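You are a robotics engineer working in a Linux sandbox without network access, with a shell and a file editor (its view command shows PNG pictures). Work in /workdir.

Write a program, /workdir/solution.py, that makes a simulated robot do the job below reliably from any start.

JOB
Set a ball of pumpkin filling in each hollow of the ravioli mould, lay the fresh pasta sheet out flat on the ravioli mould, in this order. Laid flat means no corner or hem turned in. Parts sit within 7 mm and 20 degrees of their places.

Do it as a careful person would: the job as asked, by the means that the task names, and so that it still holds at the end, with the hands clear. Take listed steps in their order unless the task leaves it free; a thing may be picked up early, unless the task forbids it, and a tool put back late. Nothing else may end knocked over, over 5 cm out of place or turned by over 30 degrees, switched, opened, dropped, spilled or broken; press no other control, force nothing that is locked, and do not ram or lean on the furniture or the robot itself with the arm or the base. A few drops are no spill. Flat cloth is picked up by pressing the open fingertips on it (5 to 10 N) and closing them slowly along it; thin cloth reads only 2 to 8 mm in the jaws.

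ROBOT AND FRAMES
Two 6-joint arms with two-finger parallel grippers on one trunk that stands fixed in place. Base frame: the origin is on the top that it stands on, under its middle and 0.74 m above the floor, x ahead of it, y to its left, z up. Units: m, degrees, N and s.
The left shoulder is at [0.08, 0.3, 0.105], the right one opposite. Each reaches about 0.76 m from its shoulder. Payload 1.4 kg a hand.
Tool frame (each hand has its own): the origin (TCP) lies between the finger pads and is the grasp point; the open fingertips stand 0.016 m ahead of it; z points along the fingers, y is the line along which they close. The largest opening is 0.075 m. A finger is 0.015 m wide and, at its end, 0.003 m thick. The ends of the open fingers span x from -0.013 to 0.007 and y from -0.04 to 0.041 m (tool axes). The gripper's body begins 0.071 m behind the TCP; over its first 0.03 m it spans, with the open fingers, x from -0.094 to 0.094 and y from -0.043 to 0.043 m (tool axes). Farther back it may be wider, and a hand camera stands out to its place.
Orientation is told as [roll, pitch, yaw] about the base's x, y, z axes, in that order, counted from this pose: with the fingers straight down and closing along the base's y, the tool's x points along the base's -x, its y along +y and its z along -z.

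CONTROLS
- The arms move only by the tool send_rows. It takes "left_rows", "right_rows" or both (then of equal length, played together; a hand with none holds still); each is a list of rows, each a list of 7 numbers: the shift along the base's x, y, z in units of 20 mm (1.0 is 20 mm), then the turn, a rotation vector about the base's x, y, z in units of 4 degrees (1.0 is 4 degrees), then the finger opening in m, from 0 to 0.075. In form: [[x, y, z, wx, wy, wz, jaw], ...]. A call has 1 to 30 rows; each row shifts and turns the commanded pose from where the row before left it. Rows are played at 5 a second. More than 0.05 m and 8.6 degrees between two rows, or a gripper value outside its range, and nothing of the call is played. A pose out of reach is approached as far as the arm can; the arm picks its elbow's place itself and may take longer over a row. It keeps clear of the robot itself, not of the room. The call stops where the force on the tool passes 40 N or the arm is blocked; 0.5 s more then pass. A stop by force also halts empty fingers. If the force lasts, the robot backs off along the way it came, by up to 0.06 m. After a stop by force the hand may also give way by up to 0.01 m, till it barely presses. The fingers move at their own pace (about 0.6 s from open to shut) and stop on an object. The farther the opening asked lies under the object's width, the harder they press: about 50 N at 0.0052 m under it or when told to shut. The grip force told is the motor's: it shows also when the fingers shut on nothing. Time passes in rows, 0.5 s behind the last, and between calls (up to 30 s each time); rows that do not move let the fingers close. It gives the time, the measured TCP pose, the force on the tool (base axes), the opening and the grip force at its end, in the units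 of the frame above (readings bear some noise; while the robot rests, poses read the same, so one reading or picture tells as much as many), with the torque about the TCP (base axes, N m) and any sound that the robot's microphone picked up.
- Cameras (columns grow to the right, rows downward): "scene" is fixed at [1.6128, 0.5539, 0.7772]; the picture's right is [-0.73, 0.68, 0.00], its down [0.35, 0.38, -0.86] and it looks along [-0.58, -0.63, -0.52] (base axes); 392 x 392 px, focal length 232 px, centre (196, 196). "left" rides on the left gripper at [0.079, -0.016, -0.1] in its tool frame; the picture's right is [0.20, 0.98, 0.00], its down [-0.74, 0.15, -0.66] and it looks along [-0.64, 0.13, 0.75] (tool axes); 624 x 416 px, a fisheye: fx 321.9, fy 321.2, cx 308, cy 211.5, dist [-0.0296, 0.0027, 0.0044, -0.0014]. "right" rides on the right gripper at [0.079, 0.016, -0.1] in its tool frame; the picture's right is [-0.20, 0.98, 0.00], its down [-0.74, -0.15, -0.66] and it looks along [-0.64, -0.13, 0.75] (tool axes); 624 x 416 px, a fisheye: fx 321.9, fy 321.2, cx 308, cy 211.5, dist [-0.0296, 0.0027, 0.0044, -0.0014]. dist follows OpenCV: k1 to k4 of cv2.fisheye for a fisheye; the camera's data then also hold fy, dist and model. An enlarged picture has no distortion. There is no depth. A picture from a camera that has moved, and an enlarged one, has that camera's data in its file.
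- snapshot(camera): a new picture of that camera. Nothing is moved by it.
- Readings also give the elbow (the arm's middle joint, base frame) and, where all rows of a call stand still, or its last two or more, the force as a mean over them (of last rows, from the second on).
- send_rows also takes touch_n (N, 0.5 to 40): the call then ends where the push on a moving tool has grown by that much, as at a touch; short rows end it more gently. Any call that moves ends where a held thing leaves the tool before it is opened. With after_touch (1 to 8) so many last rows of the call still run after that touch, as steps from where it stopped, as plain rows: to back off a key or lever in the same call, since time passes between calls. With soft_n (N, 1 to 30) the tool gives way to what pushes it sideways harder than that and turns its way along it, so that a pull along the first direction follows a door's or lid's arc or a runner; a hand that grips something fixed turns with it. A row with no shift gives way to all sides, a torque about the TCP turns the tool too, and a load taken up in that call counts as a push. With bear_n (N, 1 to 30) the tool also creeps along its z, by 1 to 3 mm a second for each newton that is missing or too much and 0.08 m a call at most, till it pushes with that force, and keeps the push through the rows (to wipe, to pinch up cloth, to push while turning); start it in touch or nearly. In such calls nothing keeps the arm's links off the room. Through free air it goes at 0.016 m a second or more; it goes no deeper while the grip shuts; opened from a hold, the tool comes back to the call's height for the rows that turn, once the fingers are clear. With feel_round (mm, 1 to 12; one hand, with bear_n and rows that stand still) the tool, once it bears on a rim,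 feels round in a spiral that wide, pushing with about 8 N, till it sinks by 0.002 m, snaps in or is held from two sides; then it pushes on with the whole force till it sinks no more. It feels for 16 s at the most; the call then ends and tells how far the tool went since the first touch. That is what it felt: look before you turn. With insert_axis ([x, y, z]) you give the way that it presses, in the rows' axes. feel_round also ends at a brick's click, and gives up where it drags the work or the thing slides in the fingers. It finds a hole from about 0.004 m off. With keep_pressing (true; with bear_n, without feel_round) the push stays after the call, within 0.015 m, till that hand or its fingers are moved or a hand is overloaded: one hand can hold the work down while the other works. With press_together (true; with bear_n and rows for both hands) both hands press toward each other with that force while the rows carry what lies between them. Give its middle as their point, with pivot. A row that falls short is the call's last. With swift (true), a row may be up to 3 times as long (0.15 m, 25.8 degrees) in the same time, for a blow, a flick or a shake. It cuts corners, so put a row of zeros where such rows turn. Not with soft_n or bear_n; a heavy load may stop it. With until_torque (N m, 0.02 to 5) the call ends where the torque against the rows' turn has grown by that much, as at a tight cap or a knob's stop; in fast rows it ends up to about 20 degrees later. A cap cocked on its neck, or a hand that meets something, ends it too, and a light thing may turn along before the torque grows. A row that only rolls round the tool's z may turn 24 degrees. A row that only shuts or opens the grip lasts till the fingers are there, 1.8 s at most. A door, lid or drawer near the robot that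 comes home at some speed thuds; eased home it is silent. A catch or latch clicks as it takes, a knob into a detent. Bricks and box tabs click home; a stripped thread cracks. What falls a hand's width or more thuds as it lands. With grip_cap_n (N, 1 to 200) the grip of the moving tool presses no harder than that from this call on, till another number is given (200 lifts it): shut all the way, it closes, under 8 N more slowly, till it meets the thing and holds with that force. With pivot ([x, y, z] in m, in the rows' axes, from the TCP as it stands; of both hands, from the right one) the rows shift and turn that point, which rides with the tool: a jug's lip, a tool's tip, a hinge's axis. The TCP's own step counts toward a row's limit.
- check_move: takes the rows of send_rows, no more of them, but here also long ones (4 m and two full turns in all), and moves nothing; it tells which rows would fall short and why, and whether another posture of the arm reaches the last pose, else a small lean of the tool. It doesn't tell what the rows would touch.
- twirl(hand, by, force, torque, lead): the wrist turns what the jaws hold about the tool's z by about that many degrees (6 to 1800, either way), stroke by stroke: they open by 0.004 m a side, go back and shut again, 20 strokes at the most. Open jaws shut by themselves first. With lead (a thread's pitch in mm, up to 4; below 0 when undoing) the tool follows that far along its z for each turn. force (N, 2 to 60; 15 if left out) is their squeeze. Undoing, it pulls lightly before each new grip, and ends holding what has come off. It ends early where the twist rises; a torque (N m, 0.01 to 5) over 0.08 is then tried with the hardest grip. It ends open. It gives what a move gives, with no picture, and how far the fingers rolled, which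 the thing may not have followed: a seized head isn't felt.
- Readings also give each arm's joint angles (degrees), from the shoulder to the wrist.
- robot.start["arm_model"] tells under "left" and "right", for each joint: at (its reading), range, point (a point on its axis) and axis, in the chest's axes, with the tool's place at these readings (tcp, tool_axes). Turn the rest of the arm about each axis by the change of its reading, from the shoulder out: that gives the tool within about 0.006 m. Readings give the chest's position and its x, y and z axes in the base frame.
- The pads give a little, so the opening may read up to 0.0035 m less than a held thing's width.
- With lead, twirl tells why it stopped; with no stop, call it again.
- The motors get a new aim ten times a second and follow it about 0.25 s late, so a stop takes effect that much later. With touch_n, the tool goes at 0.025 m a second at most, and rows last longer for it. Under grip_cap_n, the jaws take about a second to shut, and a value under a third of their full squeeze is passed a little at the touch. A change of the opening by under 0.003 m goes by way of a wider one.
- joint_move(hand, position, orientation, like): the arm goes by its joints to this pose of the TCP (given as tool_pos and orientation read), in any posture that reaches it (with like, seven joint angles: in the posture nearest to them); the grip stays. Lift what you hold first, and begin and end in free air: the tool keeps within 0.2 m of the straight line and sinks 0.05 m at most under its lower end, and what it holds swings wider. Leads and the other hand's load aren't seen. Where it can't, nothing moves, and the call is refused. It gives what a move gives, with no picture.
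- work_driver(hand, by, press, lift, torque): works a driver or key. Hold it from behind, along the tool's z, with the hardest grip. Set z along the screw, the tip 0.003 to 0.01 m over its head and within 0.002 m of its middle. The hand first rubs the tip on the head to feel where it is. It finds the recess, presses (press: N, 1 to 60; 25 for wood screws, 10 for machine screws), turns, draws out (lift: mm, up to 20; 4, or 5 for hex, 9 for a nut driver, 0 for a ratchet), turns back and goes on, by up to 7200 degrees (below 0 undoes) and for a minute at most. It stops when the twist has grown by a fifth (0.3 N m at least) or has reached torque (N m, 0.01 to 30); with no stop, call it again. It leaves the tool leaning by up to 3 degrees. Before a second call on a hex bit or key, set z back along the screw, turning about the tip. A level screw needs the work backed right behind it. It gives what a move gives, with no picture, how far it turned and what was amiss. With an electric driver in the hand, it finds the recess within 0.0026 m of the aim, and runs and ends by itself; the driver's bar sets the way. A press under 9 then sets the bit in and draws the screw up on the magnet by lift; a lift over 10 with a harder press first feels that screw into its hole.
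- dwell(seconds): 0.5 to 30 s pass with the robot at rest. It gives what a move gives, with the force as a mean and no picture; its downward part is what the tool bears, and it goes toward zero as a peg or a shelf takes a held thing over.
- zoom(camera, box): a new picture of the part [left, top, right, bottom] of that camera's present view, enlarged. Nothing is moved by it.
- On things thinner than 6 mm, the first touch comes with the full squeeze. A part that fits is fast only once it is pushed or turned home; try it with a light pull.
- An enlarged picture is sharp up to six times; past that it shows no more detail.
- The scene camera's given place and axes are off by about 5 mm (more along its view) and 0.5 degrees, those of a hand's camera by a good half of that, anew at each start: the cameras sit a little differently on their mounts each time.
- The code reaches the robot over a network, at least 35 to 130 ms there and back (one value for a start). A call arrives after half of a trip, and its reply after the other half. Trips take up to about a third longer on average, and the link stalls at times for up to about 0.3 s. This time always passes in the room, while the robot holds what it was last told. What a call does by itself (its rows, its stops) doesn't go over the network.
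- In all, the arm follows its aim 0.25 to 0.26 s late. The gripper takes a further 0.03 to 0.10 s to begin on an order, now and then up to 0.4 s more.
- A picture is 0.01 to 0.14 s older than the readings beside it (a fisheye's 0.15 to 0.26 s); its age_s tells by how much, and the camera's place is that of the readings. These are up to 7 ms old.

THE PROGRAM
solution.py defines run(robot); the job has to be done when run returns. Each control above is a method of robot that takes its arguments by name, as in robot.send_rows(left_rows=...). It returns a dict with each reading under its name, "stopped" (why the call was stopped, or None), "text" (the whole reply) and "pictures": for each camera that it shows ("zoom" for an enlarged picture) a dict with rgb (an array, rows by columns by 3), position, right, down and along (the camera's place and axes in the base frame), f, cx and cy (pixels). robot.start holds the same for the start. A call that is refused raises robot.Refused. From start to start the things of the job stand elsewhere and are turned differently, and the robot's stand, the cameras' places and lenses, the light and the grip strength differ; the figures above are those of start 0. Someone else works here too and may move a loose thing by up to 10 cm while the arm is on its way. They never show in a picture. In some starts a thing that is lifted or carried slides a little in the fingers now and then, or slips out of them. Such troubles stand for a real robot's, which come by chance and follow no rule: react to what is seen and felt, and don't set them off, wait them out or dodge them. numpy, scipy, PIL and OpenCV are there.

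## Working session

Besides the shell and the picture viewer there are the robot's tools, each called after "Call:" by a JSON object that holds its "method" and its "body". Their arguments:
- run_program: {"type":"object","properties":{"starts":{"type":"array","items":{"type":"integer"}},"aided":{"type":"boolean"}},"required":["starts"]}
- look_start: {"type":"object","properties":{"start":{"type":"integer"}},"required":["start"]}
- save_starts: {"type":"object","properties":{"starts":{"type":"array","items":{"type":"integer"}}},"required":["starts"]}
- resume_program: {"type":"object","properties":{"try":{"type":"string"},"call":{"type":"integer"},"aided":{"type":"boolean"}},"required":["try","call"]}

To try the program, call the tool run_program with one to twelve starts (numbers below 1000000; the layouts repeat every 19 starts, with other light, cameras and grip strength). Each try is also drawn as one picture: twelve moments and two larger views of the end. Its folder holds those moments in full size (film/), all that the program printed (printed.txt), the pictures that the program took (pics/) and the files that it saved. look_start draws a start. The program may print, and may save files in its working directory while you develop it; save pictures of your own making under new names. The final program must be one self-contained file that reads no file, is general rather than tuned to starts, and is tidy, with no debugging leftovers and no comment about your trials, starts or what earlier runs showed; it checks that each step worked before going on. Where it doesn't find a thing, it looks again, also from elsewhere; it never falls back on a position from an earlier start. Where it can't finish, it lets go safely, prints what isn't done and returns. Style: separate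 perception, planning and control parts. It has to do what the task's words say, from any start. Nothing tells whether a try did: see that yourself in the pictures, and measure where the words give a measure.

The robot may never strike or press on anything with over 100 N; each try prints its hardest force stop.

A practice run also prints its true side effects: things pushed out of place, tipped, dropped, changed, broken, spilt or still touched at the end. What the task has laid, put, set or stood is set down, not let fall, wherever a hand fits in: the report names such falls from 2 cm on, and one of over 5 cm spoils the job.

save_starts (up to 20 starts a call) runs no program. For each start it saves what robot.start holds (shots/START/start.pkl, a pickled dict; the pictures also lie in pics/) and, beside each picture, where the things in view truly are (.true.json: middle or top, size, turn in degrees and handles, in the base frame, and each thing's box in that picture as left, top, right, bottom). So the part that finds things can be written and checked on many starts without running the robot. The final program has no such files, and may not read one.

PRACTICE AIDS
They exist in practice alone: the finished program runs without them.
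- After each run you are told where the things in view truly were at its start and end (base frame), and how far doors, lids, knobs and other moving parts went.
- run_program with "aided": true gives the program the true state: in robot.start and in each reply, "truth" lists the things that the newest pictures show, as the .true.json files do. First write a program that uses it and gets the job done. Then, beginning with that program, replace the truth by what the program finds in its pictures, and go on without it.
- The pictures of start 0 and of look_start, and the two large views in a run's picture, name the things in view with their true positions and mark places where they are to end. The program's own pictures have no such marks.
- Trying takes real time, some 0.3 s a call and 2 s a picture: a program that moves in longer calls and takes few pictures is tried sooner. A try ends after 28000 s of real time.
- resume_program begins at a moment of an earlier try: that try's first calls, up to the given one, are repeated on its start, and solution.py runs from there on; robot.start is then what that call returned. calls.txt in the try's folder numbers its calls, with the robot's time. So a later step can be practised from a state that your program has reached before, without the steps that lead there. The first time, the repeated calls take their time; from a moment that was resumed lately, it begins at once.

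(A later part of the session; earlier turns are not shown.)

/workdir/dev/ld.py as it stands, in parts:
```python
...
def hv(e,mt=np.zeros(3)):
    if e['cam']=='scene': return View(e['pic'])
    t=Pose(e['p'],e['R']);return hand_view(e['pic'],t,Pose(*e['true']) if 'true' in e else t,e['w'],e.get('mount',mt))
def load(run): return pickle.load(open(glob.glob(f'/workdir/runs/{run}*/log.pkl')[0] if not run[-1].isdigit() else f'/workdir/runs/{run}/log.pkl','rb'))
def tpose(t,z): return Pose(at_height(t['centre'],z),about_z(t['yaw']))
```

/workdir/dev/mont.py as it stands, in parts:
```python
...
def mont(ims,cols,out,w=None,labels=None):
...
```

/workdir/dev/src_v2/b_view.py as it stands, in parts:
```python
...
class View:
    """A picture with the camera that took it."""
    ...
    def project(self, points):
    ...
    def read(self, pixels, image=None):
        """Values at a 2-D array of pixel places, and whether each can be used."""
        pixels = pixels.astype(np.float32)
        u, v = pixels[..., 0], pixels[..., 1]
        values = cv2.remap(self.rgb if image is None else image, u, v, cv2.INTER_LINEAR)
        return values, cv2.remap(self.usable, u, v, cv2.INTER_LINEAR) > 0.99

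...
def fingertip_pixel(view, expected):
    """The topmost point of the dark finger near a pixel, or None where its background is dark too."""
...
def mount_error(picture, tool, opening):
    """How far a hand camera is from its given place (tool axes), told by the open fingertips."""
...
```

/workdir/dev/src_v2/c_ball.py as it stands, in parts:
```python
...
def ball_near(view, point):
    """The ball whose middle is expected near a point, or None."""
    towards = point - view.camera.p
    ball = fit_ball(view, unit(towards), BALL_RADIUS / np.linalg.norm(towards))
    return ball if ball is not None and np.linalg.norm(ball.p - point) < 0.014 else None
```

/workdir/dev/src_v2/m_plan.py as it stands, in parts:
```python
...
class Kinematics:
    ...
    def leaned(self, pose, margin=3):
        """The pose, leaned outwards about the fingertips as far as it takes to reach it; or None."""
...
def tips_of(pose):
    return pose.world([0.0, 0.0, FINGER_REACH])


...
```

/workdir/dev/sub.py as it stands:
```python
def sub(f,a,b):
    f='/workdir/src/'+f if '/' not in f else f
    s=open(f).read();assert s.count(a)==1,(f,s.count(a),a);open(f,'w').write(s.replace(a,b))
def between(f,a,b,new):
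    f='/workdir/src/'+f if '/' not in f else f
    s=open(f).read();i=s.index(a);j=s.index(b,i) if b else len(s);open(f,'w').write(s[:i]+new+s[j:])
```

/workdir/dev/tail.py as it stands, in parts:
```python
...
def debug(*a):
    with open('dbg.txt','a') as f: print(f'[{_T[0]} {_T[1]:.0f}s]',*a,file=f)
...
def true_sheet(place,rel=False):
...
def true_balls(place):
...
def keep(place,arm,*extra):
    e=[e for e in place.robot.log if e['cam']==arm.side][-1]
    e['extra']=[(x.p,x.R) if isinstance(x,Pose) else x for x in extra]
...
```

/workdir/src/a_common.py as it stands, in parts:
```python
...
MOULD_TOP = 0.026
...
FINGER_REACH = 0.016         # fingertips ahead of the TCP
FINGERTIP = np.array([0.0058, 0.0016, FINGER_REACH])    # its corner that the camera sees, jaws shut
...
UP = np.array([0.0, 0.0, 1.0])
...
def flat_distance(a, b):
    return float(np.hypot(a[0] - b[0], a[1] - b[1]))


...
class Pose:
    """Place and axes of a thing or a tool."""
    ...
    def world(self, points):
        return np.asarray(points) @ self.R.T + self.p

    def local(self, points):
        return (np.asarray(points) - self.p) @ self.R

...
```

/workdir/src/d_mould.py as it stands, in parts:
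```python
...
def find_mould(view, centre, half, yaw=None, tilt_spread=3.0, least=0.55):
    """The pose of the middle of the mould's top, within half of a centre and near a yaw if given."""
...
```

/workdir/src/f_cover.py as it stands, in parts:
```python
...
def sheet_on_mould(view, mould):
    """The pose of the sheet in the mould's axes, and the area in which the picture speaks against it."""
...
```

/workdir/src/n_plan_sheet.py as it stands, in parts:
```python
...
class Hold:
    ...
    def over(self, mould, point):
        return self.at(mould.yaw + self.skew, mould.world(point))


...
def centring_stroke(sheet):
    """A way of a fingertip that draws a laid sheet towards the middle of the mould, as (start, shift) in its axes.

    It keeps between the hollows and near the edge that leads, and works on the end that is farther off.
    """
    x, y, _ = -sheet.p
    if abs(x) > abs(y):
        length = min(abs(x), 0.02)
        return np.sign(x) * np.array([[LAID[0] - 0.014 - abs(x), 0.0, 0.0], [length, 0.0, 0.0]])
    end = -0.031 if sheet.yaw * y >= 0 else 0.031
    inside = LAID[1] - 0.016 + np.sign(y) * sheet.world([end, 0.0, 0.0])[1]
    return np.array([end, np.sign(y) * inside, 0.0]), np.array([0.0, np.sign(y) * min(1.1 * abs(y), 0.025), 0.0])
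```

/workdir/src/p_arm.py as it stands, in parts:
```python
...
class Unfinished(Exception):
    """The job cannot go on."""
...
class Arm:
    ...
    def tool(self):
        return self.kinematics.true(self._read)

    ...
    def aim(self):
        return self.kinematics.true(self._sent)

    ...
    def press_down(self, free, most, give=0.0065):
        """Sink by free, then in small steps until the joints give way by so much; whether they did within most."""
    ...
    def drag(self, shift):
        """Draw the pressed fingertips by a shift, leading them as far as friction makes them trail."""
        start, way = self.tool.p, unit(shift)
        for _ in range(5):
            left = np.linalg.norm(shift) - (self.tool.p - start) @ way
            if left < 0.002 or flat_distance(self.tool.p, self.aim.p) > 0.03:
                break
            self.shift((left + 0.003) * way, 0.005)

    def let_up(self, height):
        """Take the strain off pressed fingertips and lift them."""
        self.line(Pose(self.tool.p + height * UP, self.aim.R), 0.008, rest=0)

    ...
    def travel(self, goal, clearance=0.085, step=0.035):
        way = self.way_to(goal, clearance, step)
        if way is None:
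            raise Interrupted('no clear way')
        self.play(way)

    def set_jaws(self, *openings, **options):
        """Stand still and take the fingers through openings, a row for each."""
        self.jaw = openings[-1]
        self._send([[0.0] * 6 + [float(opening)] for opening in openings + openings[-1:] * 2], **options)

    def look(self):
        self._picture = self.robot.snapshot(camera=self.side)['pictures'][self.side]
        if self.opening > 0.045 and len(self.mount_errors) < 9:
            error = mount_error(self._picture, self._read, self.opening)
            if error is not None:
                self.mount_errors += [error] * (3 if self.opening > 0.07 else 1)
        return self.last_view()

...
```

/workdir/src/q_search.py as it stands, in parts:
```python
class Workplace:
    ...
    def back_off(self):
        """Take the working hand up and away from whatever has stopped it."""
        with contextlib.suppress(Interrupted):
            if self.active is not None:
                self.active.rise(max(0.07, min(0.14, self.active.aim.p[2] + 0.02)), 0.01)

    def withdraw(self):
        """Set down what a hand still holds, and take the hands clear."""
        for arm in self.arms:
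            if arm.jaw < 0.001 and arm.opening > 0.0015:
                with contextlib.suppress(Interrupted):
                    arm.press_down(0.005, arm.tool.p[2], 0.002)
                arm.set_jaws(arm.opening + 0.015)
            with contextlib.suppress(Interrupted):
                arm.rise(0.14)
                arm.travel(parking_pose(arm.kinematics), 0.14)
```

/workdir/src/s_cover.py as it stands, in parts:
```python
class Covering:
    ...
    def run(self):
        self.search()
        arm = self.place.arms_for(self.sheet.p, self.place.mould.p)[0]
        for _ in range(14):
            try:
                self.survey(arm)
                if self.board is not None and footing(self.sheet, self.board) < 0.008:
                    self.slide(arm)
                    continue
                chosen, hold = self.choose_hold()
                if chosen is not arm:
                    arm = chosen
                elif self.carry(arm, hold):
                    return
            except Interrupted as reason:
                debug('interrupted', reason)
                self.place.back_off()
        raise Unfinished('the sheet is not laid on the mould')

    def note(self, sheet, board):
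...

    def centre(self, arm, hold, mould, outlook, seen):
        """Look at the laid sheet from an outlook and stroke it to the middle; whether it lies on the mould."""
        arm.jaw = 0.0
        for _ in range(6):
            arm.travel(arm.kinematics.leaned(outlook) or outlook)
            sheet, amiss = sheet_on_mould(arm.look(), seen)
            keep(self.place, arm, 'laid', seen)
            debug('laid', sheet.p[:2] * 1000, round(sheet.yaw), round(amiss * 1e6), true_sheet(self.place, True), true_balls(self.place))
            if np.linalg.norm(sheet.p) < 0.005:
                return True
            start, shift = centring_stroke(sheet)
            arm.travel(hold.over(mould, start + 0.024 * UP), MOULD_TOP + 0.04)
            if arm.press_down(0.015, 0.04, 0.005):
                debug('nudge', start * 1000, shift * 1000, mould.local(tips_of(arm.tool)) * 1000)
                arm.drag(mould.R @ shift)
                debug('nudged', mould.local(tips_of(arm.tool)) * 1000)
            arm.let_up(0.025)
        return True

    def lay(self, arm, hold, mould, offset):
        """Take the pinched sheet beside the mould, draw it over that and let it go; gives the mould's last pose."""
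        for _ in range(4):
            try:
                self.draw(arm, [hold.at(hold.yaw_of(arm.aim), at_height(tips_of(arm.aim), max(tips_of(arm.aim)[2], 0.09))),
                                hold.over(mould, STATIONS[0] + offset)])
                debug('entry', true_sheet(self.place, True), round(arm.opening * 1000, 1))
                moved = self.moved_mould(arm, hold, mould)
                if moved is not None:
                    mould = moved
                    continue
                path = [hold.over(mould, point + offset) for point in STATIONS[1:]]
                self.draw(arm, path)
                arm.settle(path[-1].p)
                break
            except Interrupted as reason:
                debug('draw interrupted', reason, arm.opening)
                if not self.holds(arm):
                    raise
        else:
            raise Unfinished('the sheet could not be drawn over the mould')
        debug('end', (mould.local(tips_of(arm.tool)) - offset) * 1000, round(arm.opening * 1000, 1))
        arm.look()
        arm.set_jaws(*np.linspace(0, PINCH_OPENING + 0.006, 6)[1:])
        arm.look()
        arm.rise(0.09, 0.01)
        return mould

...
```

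```bash
cd /workdir; cp -r src dev/src_v3; cat > /tmp/e.py <<'EOF'
exec(open('dev/sub.py').read())
sub('p_arm.py','''        for _ in range(5):
            left = np.linalg.norm(shift) - (self.tool.p - start) @ way
            if left < 0.002 or flat_distance(self.tool.p, self.aim.p) > 0.03:
                break
            self.shift((left + 0.003) * way, 0.005)
''','''        for _ in range(7):
            left = np.linalg.norm(shift) - (self.tool.p - start) @ way
            if left < 0.0015 or flat_distance(self.tool.p, self.aim.p) > 0.03:
                break
            self.shift((0.8 * left + 0.001) * way, 0.005)
''')
sub('n_plan_sheet.py','min(1.1 * abs(y), 0.025)','min(abs(y), 0.025)')
sub('p_arm.py','''    def look(self):''','''    def set_down(self):
        """Lower what the fingers hold until it rests on something, and let it go."""
        if self.jaw < 0.001 and self.opening > 0.0011:
            with contextlib.suppress(Interrupted):
                self.press_down(0.005, self.tool.p[2], 0.002)
            with contextlib.suppress(Interrupted):
                self.set_jaws(self.opening + 0.015)

    def look(self):''')
sub('q_search.py','''            if arm.jaw < 0.001 and arm.opening > 0.0015:
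                with contextlib.suppress(Interrupted):
                    arm.press_down(0.005, arm.tool.p[2], 0.002)
                arm.set_jaws(arm.opening + 0.015)
''','''            arm.set_down()
''')
sub('s_cover.py','''                debug('interrupted', reason)
                self.place.back_off()
''','''                debug('interrupted', reason)
                arm.set_down()
                self.place.back_off()
''')
between('s_cover.py','    def centre(','    def lay(','''    def centre(self, arm, hold, mould, outlook, seen):
        """Look at the laid sheet from an outlook and stroke it to the middle; whether it lies on the mould."""
        arm.jaw = 0.0
        for strokes_left in range(6, -1, -1):
            arm.travel(arm.kinematics.leaned(outlook) or outlook)
            sheet, amiss = sheet_on_mould(arm.look(), seen)
            keep(self.place, arm, 'laid', seen)
            debug('laid', sheet.p[:2] * 1000, round(sheet.yaw), round(amiss * 1e6), true_sheet(self.place, True), true_balls(self.place))
            if np.linalg.norm(sheet.p) < 0.005 or not strokes_left:
                break
            start, shift = centring_stroke(sheet)
            arm.travel(hold.over(mould, start + 0.024 * UP), MOULD_TOP + 0.04)
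            if arm.press_down(0.015, 0.04, 0.005):
                debug('nudge', start * 1000, shift * 1000, mould.local(tips_of(arm.tool)) * 1000)
                arm.drag(mould.R @ shift)
                debug('nudged', mould.local(tips_of(arm.tool)) * 1000)
            arm.let_up(0.025)
        if np.linalg.norm(sheet.p) > 0.007 or amiss > 600e-6:
            raise Unfinished('the sheet does not lie flat on the middle of the mould')
        return True

''')
EOF
python3 /tmp/e.py; dev/build.sh
```

```text
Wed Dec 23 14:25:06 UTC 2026
```

Call:
{"method": "run_program", "body": {"starts": [2,5], "aided": true}}

```text
start 2: the program ran to its end; ended at 502 s after 766 calls; force stops 0; side effects: none; picture: runs/029_start2/film.png
truly, at the start (base frame, m): ravioli mould middle [0.4, 0.122, 0.013], turned 49.0 degrees; pumpkin filling ball middle [0.254, -0.11, 0.018], turned -117.0 degrees; fresh pasta sheet middle [0.597, 0.287, 0.024], its own corners [[0.573, 0.178, 0.001], [0.707, 0.312, 0.01], [0.617, 0.396, 0.029], [0.487, 0.265, 0.029]], 99% lying open; ravioli mould top [0.4, 0.122, 0.026], turned 49.0 degrees; pasta board middle [0.587, 0.313, 0.014], turned 37.0 degrees; white platter middle [0.18, -0.131, 0.006], turned 45.0 degrees
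truly, at the end (base frame, m): ravioli mould middle [0.35, 0.027, 0.019], turned -82.0 degrees; pumpkin filling ball middle [0.391, -0.033, 0.028], turned 37.0 degrees; pumpkin filling ball middle [0.382, 0.029, 0.028], turned -29.0 degrees; fresh pasta sheet middle [0.351, 0.029, 0.039], its own corners [[0.428, -0.024, 0.033], [0.397, 0.128, 0.028], [0.272, 0.101, 0.033], [0.317, -0.072, 0.038]], 89% lying open; ravioli mould top [0.35, 0.028, 0.032], turned -82.0 degrees; white platter middle [0.186, -0.128, 0.006], turned 45.0 degrees
Not done: the sheet does not lie flat on the middle of the mould

start 5: the program ran to its end; ended at 302 s after 256 calls; force stops 0; side effects: none; picture: runs/029_start5/film.png
truly, at the start (base frame, m): ravioli mould middle [0.404, 0.093, 0.013], turned 61.0 degrees; pumpkin filling ball middle [0.151, -0.201, 0.018], turned 47.0 degrees; pumpkin filling ball middle [0.201, -0.15, 0.018], turned 0.0 degrees; pumpkin filling ball middle [0.252, -0.109, 0.018], turned -121.0 degrees; pumpkin filling ball middle [0.105, -0.142, 0.018], turned -54.0 degrees; pumpkin filling ball middle [0.15, -0.098, 0.018], turned -175.0 degrees; pumpkin filling ball middle [0.201, -0.056, 0.018], turned 39.0 degrees; fresh pasta sheet middle [0.598, 0.286, 0.026], its own corners [[0.577, 0.172, 0.026], [0.704, 0.308, 0.001], [0.618, 0.396, 0.029], [0.497, 0.264, 0.001]], 99% lying open; ravioli mould top [0.404, 0.093, 0.026], turned 61.0 degrees; pasta board middle [0.595, 0.302, 0.014], turned 75.0 degrees; white platter middle [0.177, -0.126, 0.006], turned 42.0 degrees
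truly, at the end (base frame, m): ravioli mould middle [0.405, 0.094, 0.013], turned 61.0 degrees; fresh pasta sheet middle [0.409, 0.097, 0.032], its own corners [[0.428, -0.015, 0.025], [0.504, 0.156, 0.025], [0.385, 0.204, 0.026], [0.321, 0.041, 0.028]], 97% lying open; ravioli mould top [0.405, 0.094, 0.026], turned 61.0 degrees; white platter middle [0.177, -0.126, 0.006], turned 42.0 degrees
```

```bash
cd /workdir; cut -c1-220 runs/029_start2/dbg.txt | head -150
```

```text
[7 8s] survey left [408.2 119.8  26. ] 50.5
[7 8s] inspect [0 0 0 0 0 0] [0 1 1 1 1 1] 
[42 46s] take failed left [ 151.1 -120.    22.9] pitch -4 29.3
[49 51s] take failed left [ 254.3 -123.2   23.4] pitch -8 29.5
[68 63s] take failed left [ 103.  -135.7   28.5] pitch -4 30.0
[88 81s] mould lost
[90 83s] ! ['stopped in row 6 (left hand): the held thing left the tool; the commanded pose is now the measured one'] [0.3752, 0.1052, 0.0713]
[90 83s] interrupted stopped in row 6 (left hand): the held thing left the tool; the commanded pose is now the measured one
[94 87s] lost ball
[100 92s] survey left [345.1  17.4  32.6] 98.0
[100 92s] inspect [0 0 0 0 1 0] [0 1 0 1 1 1] 3,3,z24,t3
[137 128s] mould lost
[140 130s] survey left [344.9  20.8  29.7] 97.0
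[140 130s] inspect [0 0 1 0 1 0] [0 1 0 1 1 1] -0,-22,z53,t1 2,4,z24,t3
[475 282s] survey right [349.5  38.   26. ] 99.3
[475 282s] inspect [0 1 1 1 1 1] [1 1 1 1 1 0] -2,3,z31,t177 -2,0,z29,t3 3,2,z28,t105 1,3,z27,t3 2,5,z24,t3
[615 282s] no stance [ 100.9 -204.8   22.3]
[649 330s] no stance [  74.6 -259.6  -11. ]
[682 368s] survey right [353.4  40.3  22.8] 99.3
[682 368s] inspect [1 1 1 1 1 1] [1 1 0 1 1 1] -3,3,z31,t177 -3,2,z28,t3 -3,-1,z29,t3 1,1,z28,t105 0,2,z27,t3 2,4,z24,t3
[688 385s] sheet [600.5 296.1] -135.2 footing 1 TRUE [597,287,24] -134.9 h
[698 402s] slide [ 0. 20.] True [ 3.5 -0.3 -1.6]
[706 414s] sheet [601.5 310.1] -136.5 footing 14 TRUE [600,302,26] -137.5 h
[707 414s] hold left 1 -16 [0, 0, 0, 0, 0, 0]
[713 425s] lane [351.3  21.4  34.8] -83.1 skew 2.1 [-1.2 -0.  -6.6]
[716 428s] survey left [353.6  25.1  31.1] -81.2
[719 433s]    hem [1.6 3.2 0. ] 0.1 0.94
[729 443s]    hem [2.8 3.2 0. ] 0.2 0.99
[729 443s] touch 2.4 [61.4 -2.6  7.1] 0.1
[740 454s]    hem [-0.4  0.4  0. ] 0.1 0.99
[740 454s] touch 2.3 [65.4  0.5  7.2] 0.0
[744 465s] pinched 3.1
[747 474s] entry TRUE [-153,4,79] [[-150,71,102],[-142,59,-15],[-169,-66,1],[-111,-39,142]] 0.19 top 0.176 3.2
[748 474s]    mould at entry [-9.7  4.3  0. ] -0.0
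[754 487s] end [59.7 -0.1 12.3] 3.2
[762 494s] laid [1.1 2. ] -2 846 TRUE [-2,1,13] [[61,70,7],[-93,61,2],[-84,-67,7],[93,-46,12]] 0.89 top 0.054 -3,3,z31,t177 3,1,z28,t3 -3,-1,z29,t3 2,1,z28,t103 0,2,z27,t3 2,4,z24,t3
```

```bash
cd /workdir; cut -c1-260 runs/029_start5/dbg.txt
```

```text
[7 8s] survey left [407.   95.2  26. ] 59.1
[7 8s] inspect [0 0 0 0 0 0] [0 1 1 1 1 1] 
[150 157s] survey left [404.4  97.7  28.5] 58.8
[150 157s] inspect [1 1 1 1 1 1] [1 1 0 1 1 1] 1,-2,z21,t0 0,-2,z21,t0 -0,0,z21,t0 0,-1,z21,t0 -0,-1,z21,t0 -1,-1,z21,t0
[154 163s] sheet [596.1 286.6] -138.3 footing 3 TRUE [598,286,26] -132.8 h
[167 181s] slide [16.  0.] True [-0.4 -1.  -3.1]
[173 191s] sheet [606.8 284.9] -132.2 footing 7 TRUE [607,283,26] -127.8 h
[187 211s] slide [8. 8.] True [ 3.2  0.  -4.9]
[193 221s] sheet [615.6 286. ] -136.9 footing 14 TRUE [615,286,25] -132.4 h
[194 221s] hold left 1 -24 [0, 0, 0, 0, 0, 0]
[200 230s] lane [408.  101.   25.5] -119.2 skew -1.7 [ 4.7 -0.2 -1. ]
[203 233s] survey left [404.3  98.2  26. ] -121.0
[206 237s]    hem [-1.8  2.3  0. ] -0.4 0.98
[217 248s]    hem [ 0.3 -0.2  0. ] -1.1 0.96
[217 248s] touch 1.5 [70.3  0.3  7.9] 1.2
[218 252s] ! ['stopped in row 7 (left hand): the held thing left the tool; the commanded pose is now the measured one'] [0.5644, 0.2415, 0.0435]
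[221 255s] pinched 2.5
[223 259s] entry TRUE [-163,-2,63] [[-130,66,118],[-226,15,-13],[-138,-71,-18],[-133,-49,131]] 0.28 top 0.167 2.5
[224 259s]    mould at entry [ 4.5 -0.2  0. ] -0.1
[229 271s] end [60.1  0.1 12.4] 2.5
[237 278s] laid [-2.2 -6.3] 7 7 TRUE [-2,-2,6] [[84,72,1],[-103,49,-1],[-82,-76,-3],[91,-48,1]] 0.96 top 0.045 1,-2,z21,t0 -0,-1,z21,t0 -0,0,z21,t0 0,-1,z21,t0 -0,-1,z21,t0 -1,-1,z21,t0
[246 289s] nudge [-31.   39.4   0. ] [0.  6.3 0. ] [-31.4  38.6  -0.4]
[247 290s] nudged [-30.9  43.5  -0.5]
[252 294s] laid [-3.9 -2.3] 4 8 TRUE [-5,2,6] [[84,73,-1],[-102,57,-1],[-87,-71,0],[87,-48,2]] 0.97 top 0.045 0,-1,z21,t0 -0,-1,z21,t0 -1,1,z21,t0 -0,-0,z21,t0 -1,-1,z21,t0 -1,0,z21,t0
```

View /workdir/runs/029_start2/film.png

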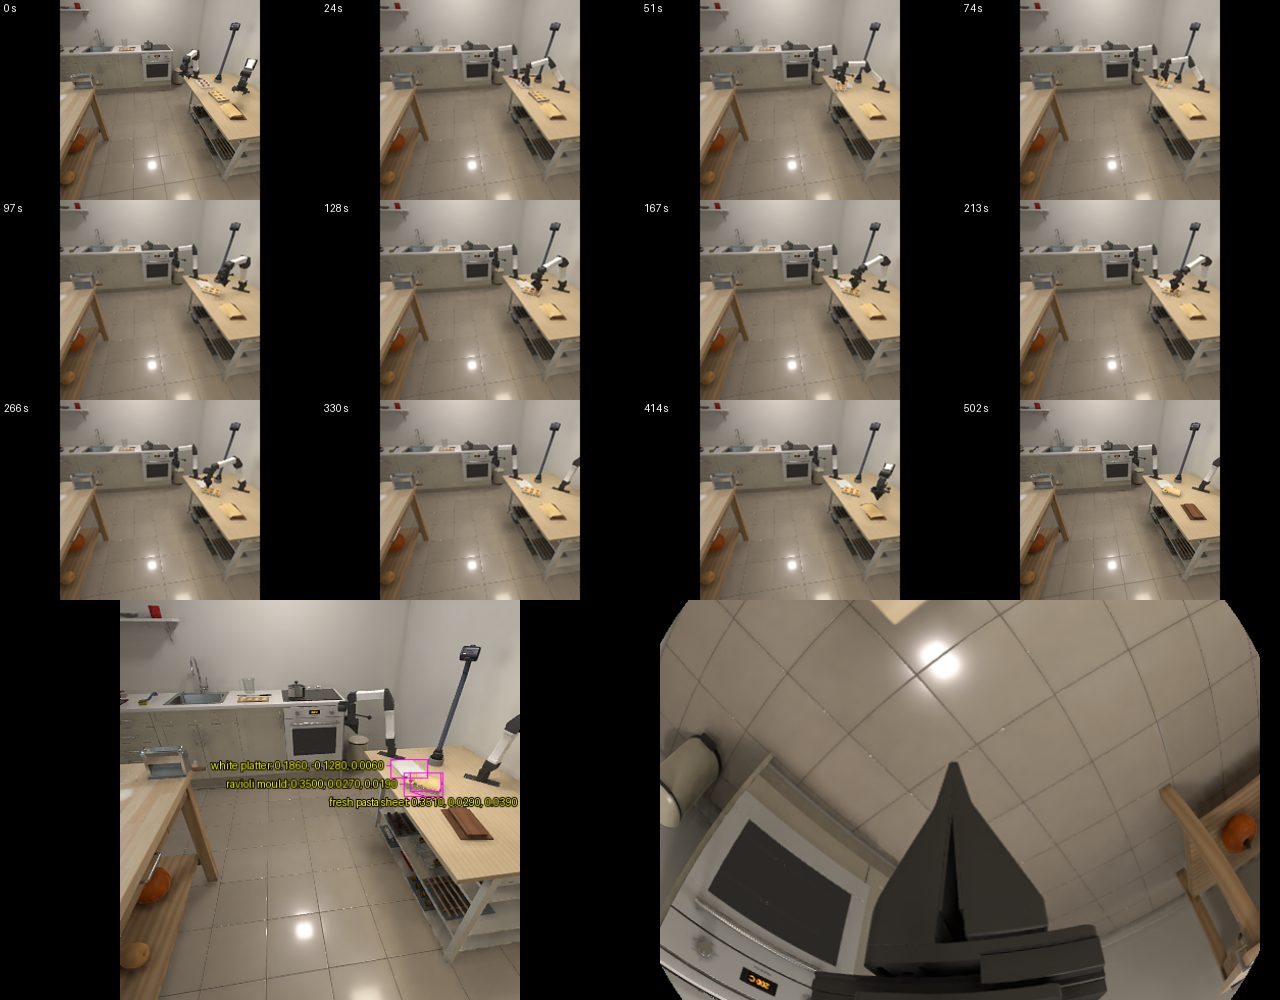

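```bash
cd /workdir; sed -n 8,104p runs/029_start2/calls.txt | grep -v check_move | cut -c1-170; cat dev/ld.py dev/mont.py
```

```text
11 12.5 s send_rows
12 12.6 s snapshot
14 14.7 s send_rows
15 14.8 s snapshot
16 16.5 s send_rows
17 16.6 s snapshot
18 17.8 s send_rows
19 18.8 s send_rows
20 19.9 s send_rows
21 20.9 s send_rows
22 23.8 s send_rows
25 27.5 s send_rows
26 27.6 s snapshot
27 28.6 s send_rows
28 29.8 s send_rows
29 30.9 s send_rows
30 31.0 s snapshot
31 32.1 s send_rows
32 33.2 s send_rows
33 33.3 s snapshot
34 39.5 s send_rows
35 40.5 s send_rows
39 44.5 s send_rows
40 44.6 s snapshot
41 46.2 s send_rows
42 46.4 s snapshot
46 49.5 s send_rows
47 49.6 s snapshot
48 51.0 s send_rows
49 51.2 s snapshot
53 54.5 s send_rows
54 54.6 s snapshot
56 56.8 s send_rows
57 56.9 s snapshot
59 58.3 s send_rows
60 58.4 s snapshot
62 59.7 s send_rows
63 59.8 s snapshot
65 61.2 s send_rows
66 61.3 s snapshot
68 62.7 s send_rows
72 65.4 s send_rows
73 65.5 s snapshot
74 66.9 s send_rows
75 67.0 s snapshot
76 68.4 s send_rows
77 68.5 s snapshot
78 70.2 s send_rows
79 70.3 s snapshot
80 71.8 s send_rows
81 72.9 s send_rows
82 73.9 s send_rows
83 75.0 s send_rows
84 76.4 s send_rows
87 81.2 s send_rows
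88 81.3 s snapshot
90 83.2 s send_rows
91 84.4 s send_rows
94 86.7 s send_rows
96 88.5 s send_rows
97 88.6 s snapshot
99 91.6 s send_rows
100 91.7 s snapshot
102 94.6 s send_rows
103 94.7 s snapshot
import sys,glob,pickle,time,json
sys.path.insert(0,'/workdir/dev')
exec(''.join(open(f).read() for f in sorted(glob.glob('/workdir/src/*.py'))))
from mont import mont
np.set_printoptions(precision=1,suppress=True,linewidth=200)
def truth_of(s):
    return json.load(open(f'/workdir/shots/{s%19}/pics/000_scene.true.json'))['things']
def th(T,n): return [t for t in T if t['name']==n]
def draw(im,view,P,col=(0,0,255),r=1):
    for u,v in view.project(np.array(P).reshape(-1,3)):
        if abs(u)<5000 and abs(v)<5000: cv2.circle(im,(int(round(u)),int(round(v))),r,col,-1)
def draw_mould(im,view,m):
    sp=np.array([direction(a) for a in range(0,360,30)])
    draw(im,view,m.world((HOLLOWS[:,None]+HOLLOW_RADIUS*sp).reshape(-1,3)));draw(im,view,m.world(rectangle_outline(LINING,0.012)[0]))
def debug(*a): pass
def hv(e,mt=np.zeros(3)):
    if e['cam']=='scene': return View(e['pic'])
    t=Pose(e['p'],e['R']);return hand_view(e['pic'],t,Pose(*e['true']) if 'true' in e else t,e['w'],e.get('mount',mt))
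def load(run): return pickle.load(open(glob.glob(f'/workdir/runs/{run}*/log.pkl')[0] if not run[-1].isdigit() else f'/workdir/runs/{run}/log.pkl','rb'))
def tpose(t,z): return Pose(at_height(t['centre'],z),about_z(t['yaw']))
import sys,pickle,numpy as np,cv2
def mont(ims,cols,out,w=None,labels=None):
    if w: ims=[cv2.resize(i,(int(w*i.shape[1]/i.shape[0]),w),interpolation=cv2.INTER_AREA if w<i.shape[0] else cv2.INTER_CUBIC) for i in ims]
    H=max(i.shape[0] for i in ims);W=max(i.shape[1] for i in ims)
    rows=(len(ims)+cols-1)//cols
    M=np.zeros((H*rows,W*cols,3),np.uint8)
    for k,i in enumerate(ims):
        if i.ndim==2: i=np.dstack([i]*3)
        i=np.ascontiguousarray(i)
        if labels: cv2.putText(i,str(labels[k]),(3,14),0,0.5,(0,255,255),1)
        M[(k//cols)*H:(k//cols)*H+i.shape[0],(k%cols)*W:(k%cols)*W+i.shape[1]]=i
    cv2.imwrite(out,M[:,:,::-1])
if __name__=='__main__':
    L=pickle.load(open(sys.argv[1]+'/log.pkl','rb'))
    cols=int(sys.argv[2]);w=int(sys.argv[3])
    idx=list(range(len(L)))
    if len(sys.argv)>4: idx=eval(sys.argv[4])
    mont([L[i]['pic']['rgb'].copy() for i in idx],cols,'/workdir/pics/m.png',w,[f"{i} {L[i]['tag']}" for i in idx])
```

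```bash
cd /workdir; python3 - <<'EOF'
import sys;sys.path.insert(0,'dev')
from ld import *
L=load('029_start2')
for i,e in enumerate(L[:30]):
    T=e['truth'] or []
    m=[t for t in T if t['name']=='ravioli mould' and 'centre' in t]
    print(i,e['tag'],e['cam'],e['p']*1000,round(e['w']*1000,1),[(np.array(t['centre'])*1000,t['yaw']) for t in m][:1],[ (np.array(t['centre'])*1000).round().astype(int).tolist() for t in T if 'ball' in t['name']][:6])
EOF
python3 dev/mont.py runs/029_start2 4 260 "list(range(4,24))"
```

```text
0 c1 0s scene [399.1 297.3 120.1] 75.0 [(array([400., 122.,  13.]), 49.0)] [[158, -207, 18], [205, -154, 18], [254, -110, 18], [109, -151, 18], [151, -104, 18], [201, -60, 18]]
1 c2 0s scene [399.1 297.3 120.1] 75.0 [(array([400., 122.,  13.]), 49.0)] [[158, -207, 18], [205, -154, 18], [254, -110, 18], [109, -151, 18], [151, -104, 18], [201, -60, 18]]
2 c7 8s left [369.7 141.5 139.9] 75.0 [(array([400., 122.,  13.]), 49.0)] [[158, -207, 18], [205, -154, 18], [254, -110, 18], [109, -151, 18], [151, -104, 18], [201, -60, 18]]
3 c12 12s left [220.2 -56.5  67.3] 50.1 [(array([400., 122.,  13.]), 49.0)] [[158, -207, 18], [205, -154, 18], [254, -110, 18], [109, -151, 18], [151, -104, 18], [201, -60, 18]]
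4 c15 15s left [200.9 -74.5  67.4] 50.1 [(array([400., 122.,  13.]), 49.0)] [[158, -207, 18], [205, -154, 18], [254, -110, 18], [109, -151, 18], [151, -104, 18], [201, -60, 18]]
5 c17 16s left [199.5 -73.2  41.2] 50.1 [(array([400., 122.,  13.]), 49.0)] [[158, -207, 18], [205, -154, 18], [254, -110, 18], [109, -151, 18], [151, -104, 18], [201, -60, 18]]
6 c26 28s left [344.   92.9  58.8] 27.9 [(array([400., 122.,  13.]), 49.0)] [[158, -207, 18], [205, -154, 18], [254, -110, 18], [109, -151, 18], [151, -104, 18], [344, 101, 49]]
7 c30 31s left [335.7  86.   45.4] 27.9 [(array([400., 122.,  13.]), 49.0)] [[158, -207, 18], [205, -154, 18], [254, -110, 18], [109, -151, 18], [151, -104, 18], [337, 95, 36]]
8 c33 33s left [335.4  85.4  39.9] 27.9 [(array([400., 122.,  13.]), 49.0)] [[158, -207, 18], [205, -154, 18], [254, -110, 18], [109, -151, 18], [151, -104, 18], [336, 95, 30]]
9 c40 44s left [ 146.2 -120.    64.4] 29.3 [(array([ 220., -130.,   29.]), 8.0)] [[142, -227, 18], [115, -199, 18], [110, -169, 18], [89, -148, 18], [103, -121, 18], [154, -108, 37]]
10 c42 46s left [ 143.1 -108.2   79.6] 29.3 [(array([ 217., -118.,   44.]), 8.0)] [[142, -227, 18], [115, -199, 18], [110, -169, 18], [89, -148, 18], [103, -121, 18], [152, -96, 52]]
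11 c47 50s left [ 249.1 -121.8   63.9] 29.4 [(array([ 325., -118.,   32.]), 21.0)] [[142, -227, 18], [115, -198, 18], [110, -169, 18], [89, -148, 18], [103, -121, 18], [256, -111, 38]]
12 c49 51s left [ 252.8 -124.7   57. ] 29.5 [(array([ 326., -120.,   25.]), 22.0)] [[142, -227, 18], [115, -198, 18], [110, -169, 18], [89, -148, 18], [103, -121, 18], [257, -114, 33]]
13 c54 54s left [ 128.7 -142.6   64.6] 29.6 [(array([ 213., -152.,   37.]), 8.0)] [[107, -217, 26], [93, -189, 20], [100, -161, 18], [75, -145, 18], [95, -122, 18], [147, -130, 37]]
14 c57 57s left [ 120.7 -141.4   65.4] 30.0 [(array([ 210., -147.,   42.]), 11.0)] [[107, -217, 26], [93, -190, 20], [98, -161, 18], [73, -147, 18], [92, -124, 18], [142, -128, 37]]
15 c60 58s left [ 119.2 -141.4   66.4] 30.0 [(array([ 209., -146.,   45.]), 11.0)] [[107, -217, 26], [93, -190, 20], [98, -161, 18], [73, -147, 18], [91, -125, 18], [141, -127, 39]]
16 c63 60s left [ 118.2 -143.6   68.7] 30.0 [(array([ 208., -146.,   48.]), 11.0)] [[107, -217, 26], [94, -189, 20], [98, -161, 18], [73, -147, 18], [92, -124, 18], [141, -128, 42]]
17 c66 61s left [ 117.7 -143.5   69.1] 30.0 [(array([ 208., -146.,   48.]), 11.0)] [[107, -216, 26], [94, -189, 20], [98, -161, 18], [72, -147, 18], [91, -125, 18], [140, -128, 43]]
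18 c73 65s left [ 131.1 -140.9   63.4] 30.0 [(array([ 211., -147.,   30.]), 10.0)] [[106, -216, 26], [94, -189, 20], [98, -160, 18], [72, -147, 18], [91, -125, 18], [144, -127, 35]]
19 c75 67s left [ 134.7 -139.6   63. ] 30.0 [(array([ 212., -147.,   27.]), 9.0)] [[107, -216, 26], [95, -189, 20], [98, -160, 18], [72, -147, 18], [92, -125, 18], [146, -126, 34]]
20 c77 68s left [ 138.9 -139.2   60.8] 30.0 [(array([ 213., -148.,   25.]), 8.0)] [[107, -216, 26], [95, -189, 20], [98, -160, 18], [72, -147, 18], [92, -125, 18], [147, -126, 33]]
21 c79 70s left [ 136.8 -127.4   71.5] 30.0 [(array([ 212., -136.,   34.]), 8.0)] [[107, -216, 26], [95, -189, 20], [99, -160, 18], [73, -147, 18], [92, -125, 18], [146, -114, 43]]
22 c88 81s left [369.9 111.9  67.8] 26.9 [(array([339.,  22.,  20.]), -83.0)] [[108, -216, 27], [97, -188, 20], [100, -160, 18], [74, -146, 18], [93, -124, 18], [372, 102, 40]]
23 c97 88s left [374.5 134.7 128.7] 0.0 [(array([340.,  22.,  20.]), -83.0)] [[108, -216, 27], [97, -188, 20], [101, -159, 18], [75, -146, 18], [94, -124, 18], [367, 85, 24]]
24 c100 92s left [324.   44.2 129.4] 0.0 [(array([340.,  22.,  20.]), -83.0)] [[108, -216, 27], [98, -188, 20], [101, -159, 18], [75, -146, 18], [94, -124, 18], [367, 85, 24]]
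25 c103 95s left [349.9 158.7 135.3] 0.0 [(array([340.,  22.,  20.]), -83.0)] [[108, -216, 27], [98, -188, 20], [101, -159, 18], [75, -146, 18], [95, -124, 18], [367, 85, 24]]
26 c106 97s left [352.1 143.4 136.6] 0.0 [(array([340.,  22.,  20.]), -83.0)] [[108, -216, 27], [98, -188, 20], [101, -159, 18], [75, -146, 18], [95, -124, 18], [367, 85, 24]]
27 c109 99s left [353.6 128.2 136.3] 0.0 [(array([340.,  22.,  20.]), -83.0)] [[108, -216, 27], [98, -188, 20], [101, -159, 18], [75, -146, 18], [95, -124, 18], [367, 85, 24]]
28 c110 99s scene [353.6 128.2 136.3] 0.0 [(array([340.,  22.,  20.]), -83.0)] [[108, -216, 27], [98, -188, 20], [101, -159, 18], [75, -146, 18], [95, -124, 18], [367, 85, 24]]
29 c115 105s left [ 118.9 -117.7   72. ] 49.5 [(array([340.,  22.,  20.]), -83.0)] [[109, -216, 27], [98, -188, 20], [102, -159, 18], [76, -146, 18], [95, -124, 18], [367, 85, 24]]
```

View /workdir/pics/m.png

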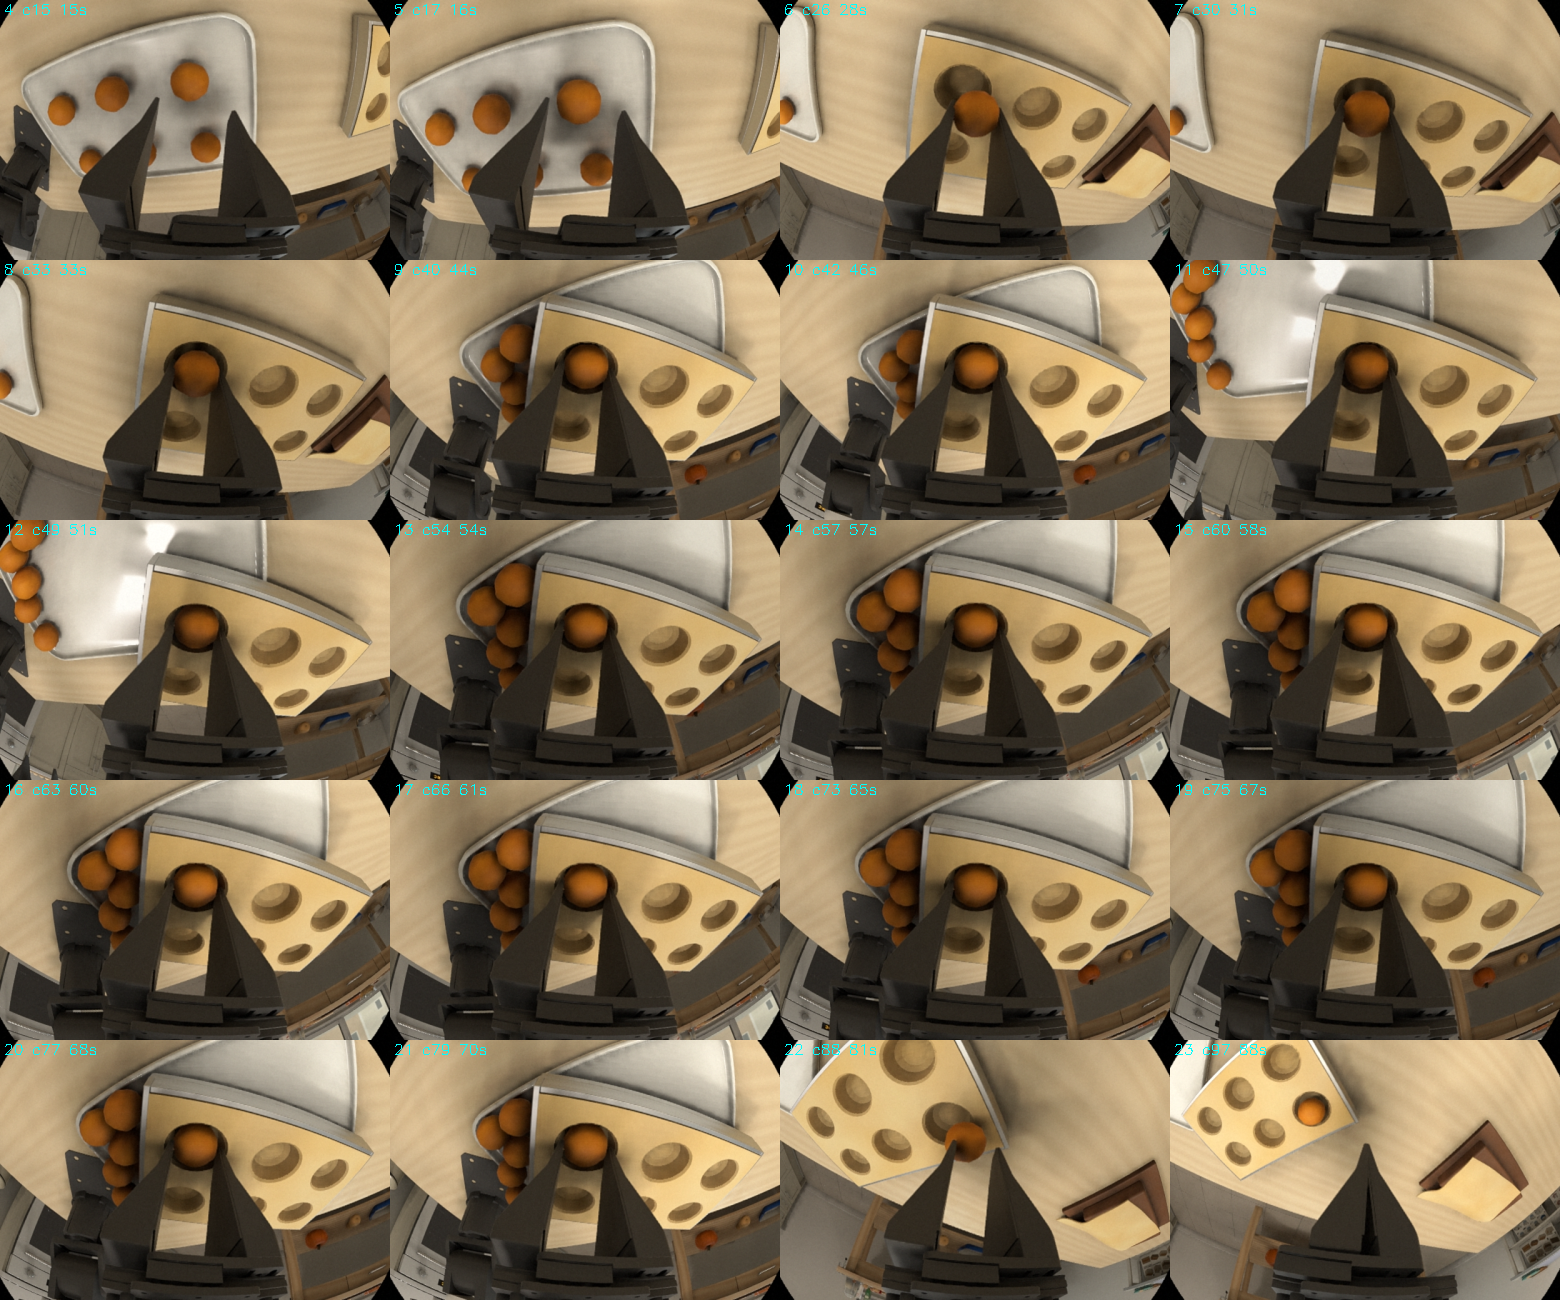

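```bash
cd /workdir; cat > dev/t7.py <<'EOF'
import sys;sys.path.insert(0,'dev')
from ld import *
for run in sys.argv[1:]:
    L=load(run);rows=[]
    for i,e in enumerate(L):
        if e['cam']=='scene' or not 0.02<e['w']<0.034 or e['p'][2]>0.048 or not e['truth'] or 'true' not in e: continue
        nxt=L[i+1] if i+1<len(L) else None
        if nxt is not None and nxt['cam']==e['cam'] and np.linalg.norm(nxt['p']-e['p'])<0.02: continue
        T=e['truth'];m=[t for t in T if t['name']=='ravioli mould' and 'centre' in t]
        if not m: continue
        mt=tpose(m[0],MOULD_TOP);v=hv(e);tool=Pose(*e['true'])
        mo=find_mould(v,mt.p,0.028,mt.yaw)
        if mo is None: continue
        b=ball_near(v,tool.world([-0.001,0,0.014]))
        bt=max((t for t in T if 'ball' in t['name']),key=lambda t:t['centre'][2])
        tips=tool.world([[x, y, FINGER_REACH] for x in (-0.005, 0.005) for y in (-0.017, 0.017)])
        print(run,i,'w %.1f'%(e['w']*1000),'mount',e['mount']*1000,'tips',mo.local(tips)[:,2]*1000,'ball in tool',None if b is None else (tool.local(b.p)*1000,round(b.whole,2),'over mould %.1f'%(mo.local(b.p)[2]*1000)),'true %.0f'%(bt['centre'][2]*1000-26),'pitch %.0f'%np.degrees(np.arcsin(tool.R[2,0])),'mz %.1f'%(mo.p[2]*1000))
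EOF
python3 dev/t7.py 029_start2 029_start5 021_start2 021_start0 021_start1 2>&1 | cut -c1-230
```

```text
029_start2 8 w 27.9 mount [-4.8  0.8  7.6] tips [1.2 1.4 1.3 1.5] ball in tool (array([-0.4,  2.9, 13.2]), np.float64(0.58), 'over mould 4.2') true 4 pitch 0 mz 31.1
029_start5 6 w 27.8 mount [ 2.5  2.4 -4.5] tips [0.8 1.2 0.8 1.2] ball in tool (array([ 0.4,  0.6, 13.9]), np.float64(0.54), 'over mould 3.1') true 3 pitch -0 mz 31.9
029_start5 11 w 28.5 mount [ 2.7  2.5 -4.8] tips [1.8 2.1 1.1 1.5] ball in tool (array([ 1. ,  0.2, 10.9]), np.float64(0.58), 'over mould 6.7') true 6 pitch -4 mz 31.5
029_start5 15 w 28.5 mount [ 2.8  2.3 -4.9] tips [3.3 3.2 1.9 1.8] ball in tool (array([ 1.4,  0.5, 13.6]), np.float64(0.62), 'over mould 4.7') true 4 pitch -8 mz 29.2
029_start5 20 w 28.8 mount [ 2.8  2.4 -5.1] tips [2.7 2.6 0.7 0.5] ball in tool (array([ 0.4,  0.3, 12.8]), np.float64(0.6), 'over mould 4.7') true 4 pitch -12 mz 29.9
029_start5 24 w 27.8 mount [ 2.9  2.3 -4.9] tips [4.6 4.8 2.5 2.7] ball in tool (array([ 0.5,  0.4, 11.9]), np.float64(0.6), 'over mould 7.6') true 7 pitch -12 mz 30.1
029_start5 29 w 29.0 mount [ 2.8  2.3 -4.9] tips [4.5 4.2 1.1 0.7] ball in tool (array([-0.6,  0.2, 11.9]), np.float64(0.58), 'over mould 6.7') true 6 pitch -20 mz 26.5
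021_start2 8 w 27.9 mount [-1.8 -1.5  3.1] tips [1.7 1.9 1.8 2. ] ball in tool (array([ 0.1,  0.5, 11.2]), np.float64(0.56), 'over mould 6.6') true 7 pitch 0 mz 24.2
021_start2 13 w 29.0 mount [-1.8 -1.5  3.1] tips [2.2 2.4 1.6 1.8] ball in tool (array([ 1. ,  0.2, 12.3]), np.float64(0.54), 'over mould 5.6') true 5 pitch -4 mz 23.7
021_start2 17 w 29.1 mount [-1.9 -1.5  3. ] tips [3.4 3.4 2.  2.1] ball in tool (array([-0.8,  0.4, 13.3]), np.float64(0.58), 'over mould 5.5') true 5 pitch -8 mz 23.4
021_start0 7 w 28.2 mount [-2.  -0.5  2.4] tips [0.7 1.2 0.3 0.8] ball in tool (array([ 0.2,  0.3, 12.3]), np.float64(0.58), 'over mould 4.5') true 6 pitch -0 mz 22.7
021_start0 11 w 29.3 mount [-2.  -0.5  2.4] tips [4.1 4.1 3.5 3.5] ball in tool (array([ 1.1, -0.1, 10.6]), np.float64(0.58), 'over mould 9.2') true 8 pitch -4 mz 23.6
021_start0 15 w 29.3 mount [-1.8 -0.5  1.9] tips [2.3 2.3 0.9 0.9] ball in tool (array([ 1. ,  0.2, 12.8]), np.float64(0.62), 'over mould 4.6') true 4 pitch -8 mz 24.5
021_start0 19 w 27.9 mount [-1.8 -0.5  1.8] tips [3.5 3.5 2.1 2.1] ball in tool (array([ 0.1, -0.2, 11.9]), np.float64(0.54), 'over mould 6.8') true 6 pitch -8 mz 24.5
021_start0 23 w 28.2 mount [-1.8 -0.5  1.9] tips [4.8 4.9 2.7 2.8] ball in tool (array([ 1.3,  0.2, 13.1]), np.float64(0.58), 'over mould 6.4') true 6 pitch -12 mz 24.4
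021_start0 29 w 29.3 mount [-1.8 -0.5  1.9] tips [4.8 4.8 1.4 1.3] ball in tool (array([ 1.9,  0.3, 14.6]), np.float64(0.62), 'over mould 3.7') true 3 pitch -20 mz 25.0
021_start1 8 w 28.4 mount [-0.9  3.3  1.7] tips [1.8 1.5 1.9 1.6] ball in tool (array([ 0.9,  0.5, 12.4]), np.float64(0.56), 'over mould 5.3') true 6 pitch 0 mz 25.1
021_start1 12 w 29.0 mount [-0.2  3.3  1.2] tips [1.1 1.2 1.2 1.3] ball in tool (array([ 1.2,  0.4, 10.4]), np.float64(0.58), 'over mould 6.8') true 6 pitch 0 mz 27.1
021_start1 17 w 28.1 mount [-0.3  3.3  1.4] tips [1.2 1.6 1.3 1.8] ball in tool (array([ 0.7, -0.1, 11.3]), np.float64(0.52), 'over mould 6.2') true 7 pitch 0 mz 26.4
021_start1 22 w 29.0 mount [-0.2  3.3  1.2] tips [1.7 1.8 2.1 2.3] ball in tool (array([ 2.3,  0.3, 11. ]), np.float64(0.58), 'over mould 7.1') true 5 pitch 0 mz 24.4
021_start1 26 w 28.4 mount [-0.2  3.3  1.2] tips [4.1 4.3 4.2 4.3] ball in tool (array([ 1. ,  0.5, 11.1]), np.float64(0.6), 'over mould 9.2') true 9 pitch 0 mz 26.3
021_start1 30 w 28.7 mount [-0.2  3.3  1.2] tips [-0.2  0.2 -0.1  0.3] ball in tool (array([-0.1,  0.6, 12. ]), np.float64(0.56), 'over mould 4.1') true 6 pitch 0 mz 26.6
```

```bash
cd /workdir; cat > dev/t8.py <<'EOF'
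import sys;sys.path.insert(0,'dev')
from ld import *
for run in sys.argv[1:]:
    L=load(run);n=0
    for i,e in enumerate(L):
        if e['cam']!='left' or e['w']<0.045: continue
        m=mount_error(e['pic'],Pose(e['p'],e['R']),e['w']);n+=1
        if n<13: print(run,i,round(e['w']*1000),None if m is None else m*1000)
EOF
python3 dev/t8.py 029_start2; python3 - <<'EOF'
import sys;sys.path.insert(0,'dev')
from ld import *
L=load('029_start2');ims=[]
for i in (2,3,4,5,8):
    e=L[i];v=View(e['pic']);t=Pose(e['p'],e['R'])
    tips=t.world([(FINGERTIP + [0, e['w'] / 2, 0]) * [1, side, 1] for side in (-1, 1)])
    for px in v.project(tips):
        s=fingertip_pixel(v,px);u,w=np.round(px).astype(int)
        im=cv2.resize(e['pic']['rgb'][w-30:w+30,u-30:u+30],None,fx=5,fy=5,interpolation=cv2.INTER_CUBIC)
        cv2.circle(im,(152,152),3,(0,0,255),-1)
        if s is not None: cv2.circle(im,tuple(int(x) for x in (s-[u-30,w-30]+0.5)*5),3,(0,255,0),-1)
        ims.append(im)
mont(ims,5,'pics/m.png')
EOF
```

```text
029_start2 2 75 [-7.8  3.  12.1]
029_start2 3 50 [-1.7 -1.9  3. ]
029_start2 4 50 [-1.9 -1.4  3. ]
029_start2 5 50 [-1.5 -1.6  2.1]
029_start2 29 50 [-2.3 -1.4  3.7]
029_start2 30 50 [-1.9 -1.7  3.4]
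029_start2 31 50 None
029_start2 39 50 None
029_start2 40 50 None
029_start2 44 50 None
029_start2 45 50 None
029_start2 49 50 [-2.6 -1.3  3.6]
```

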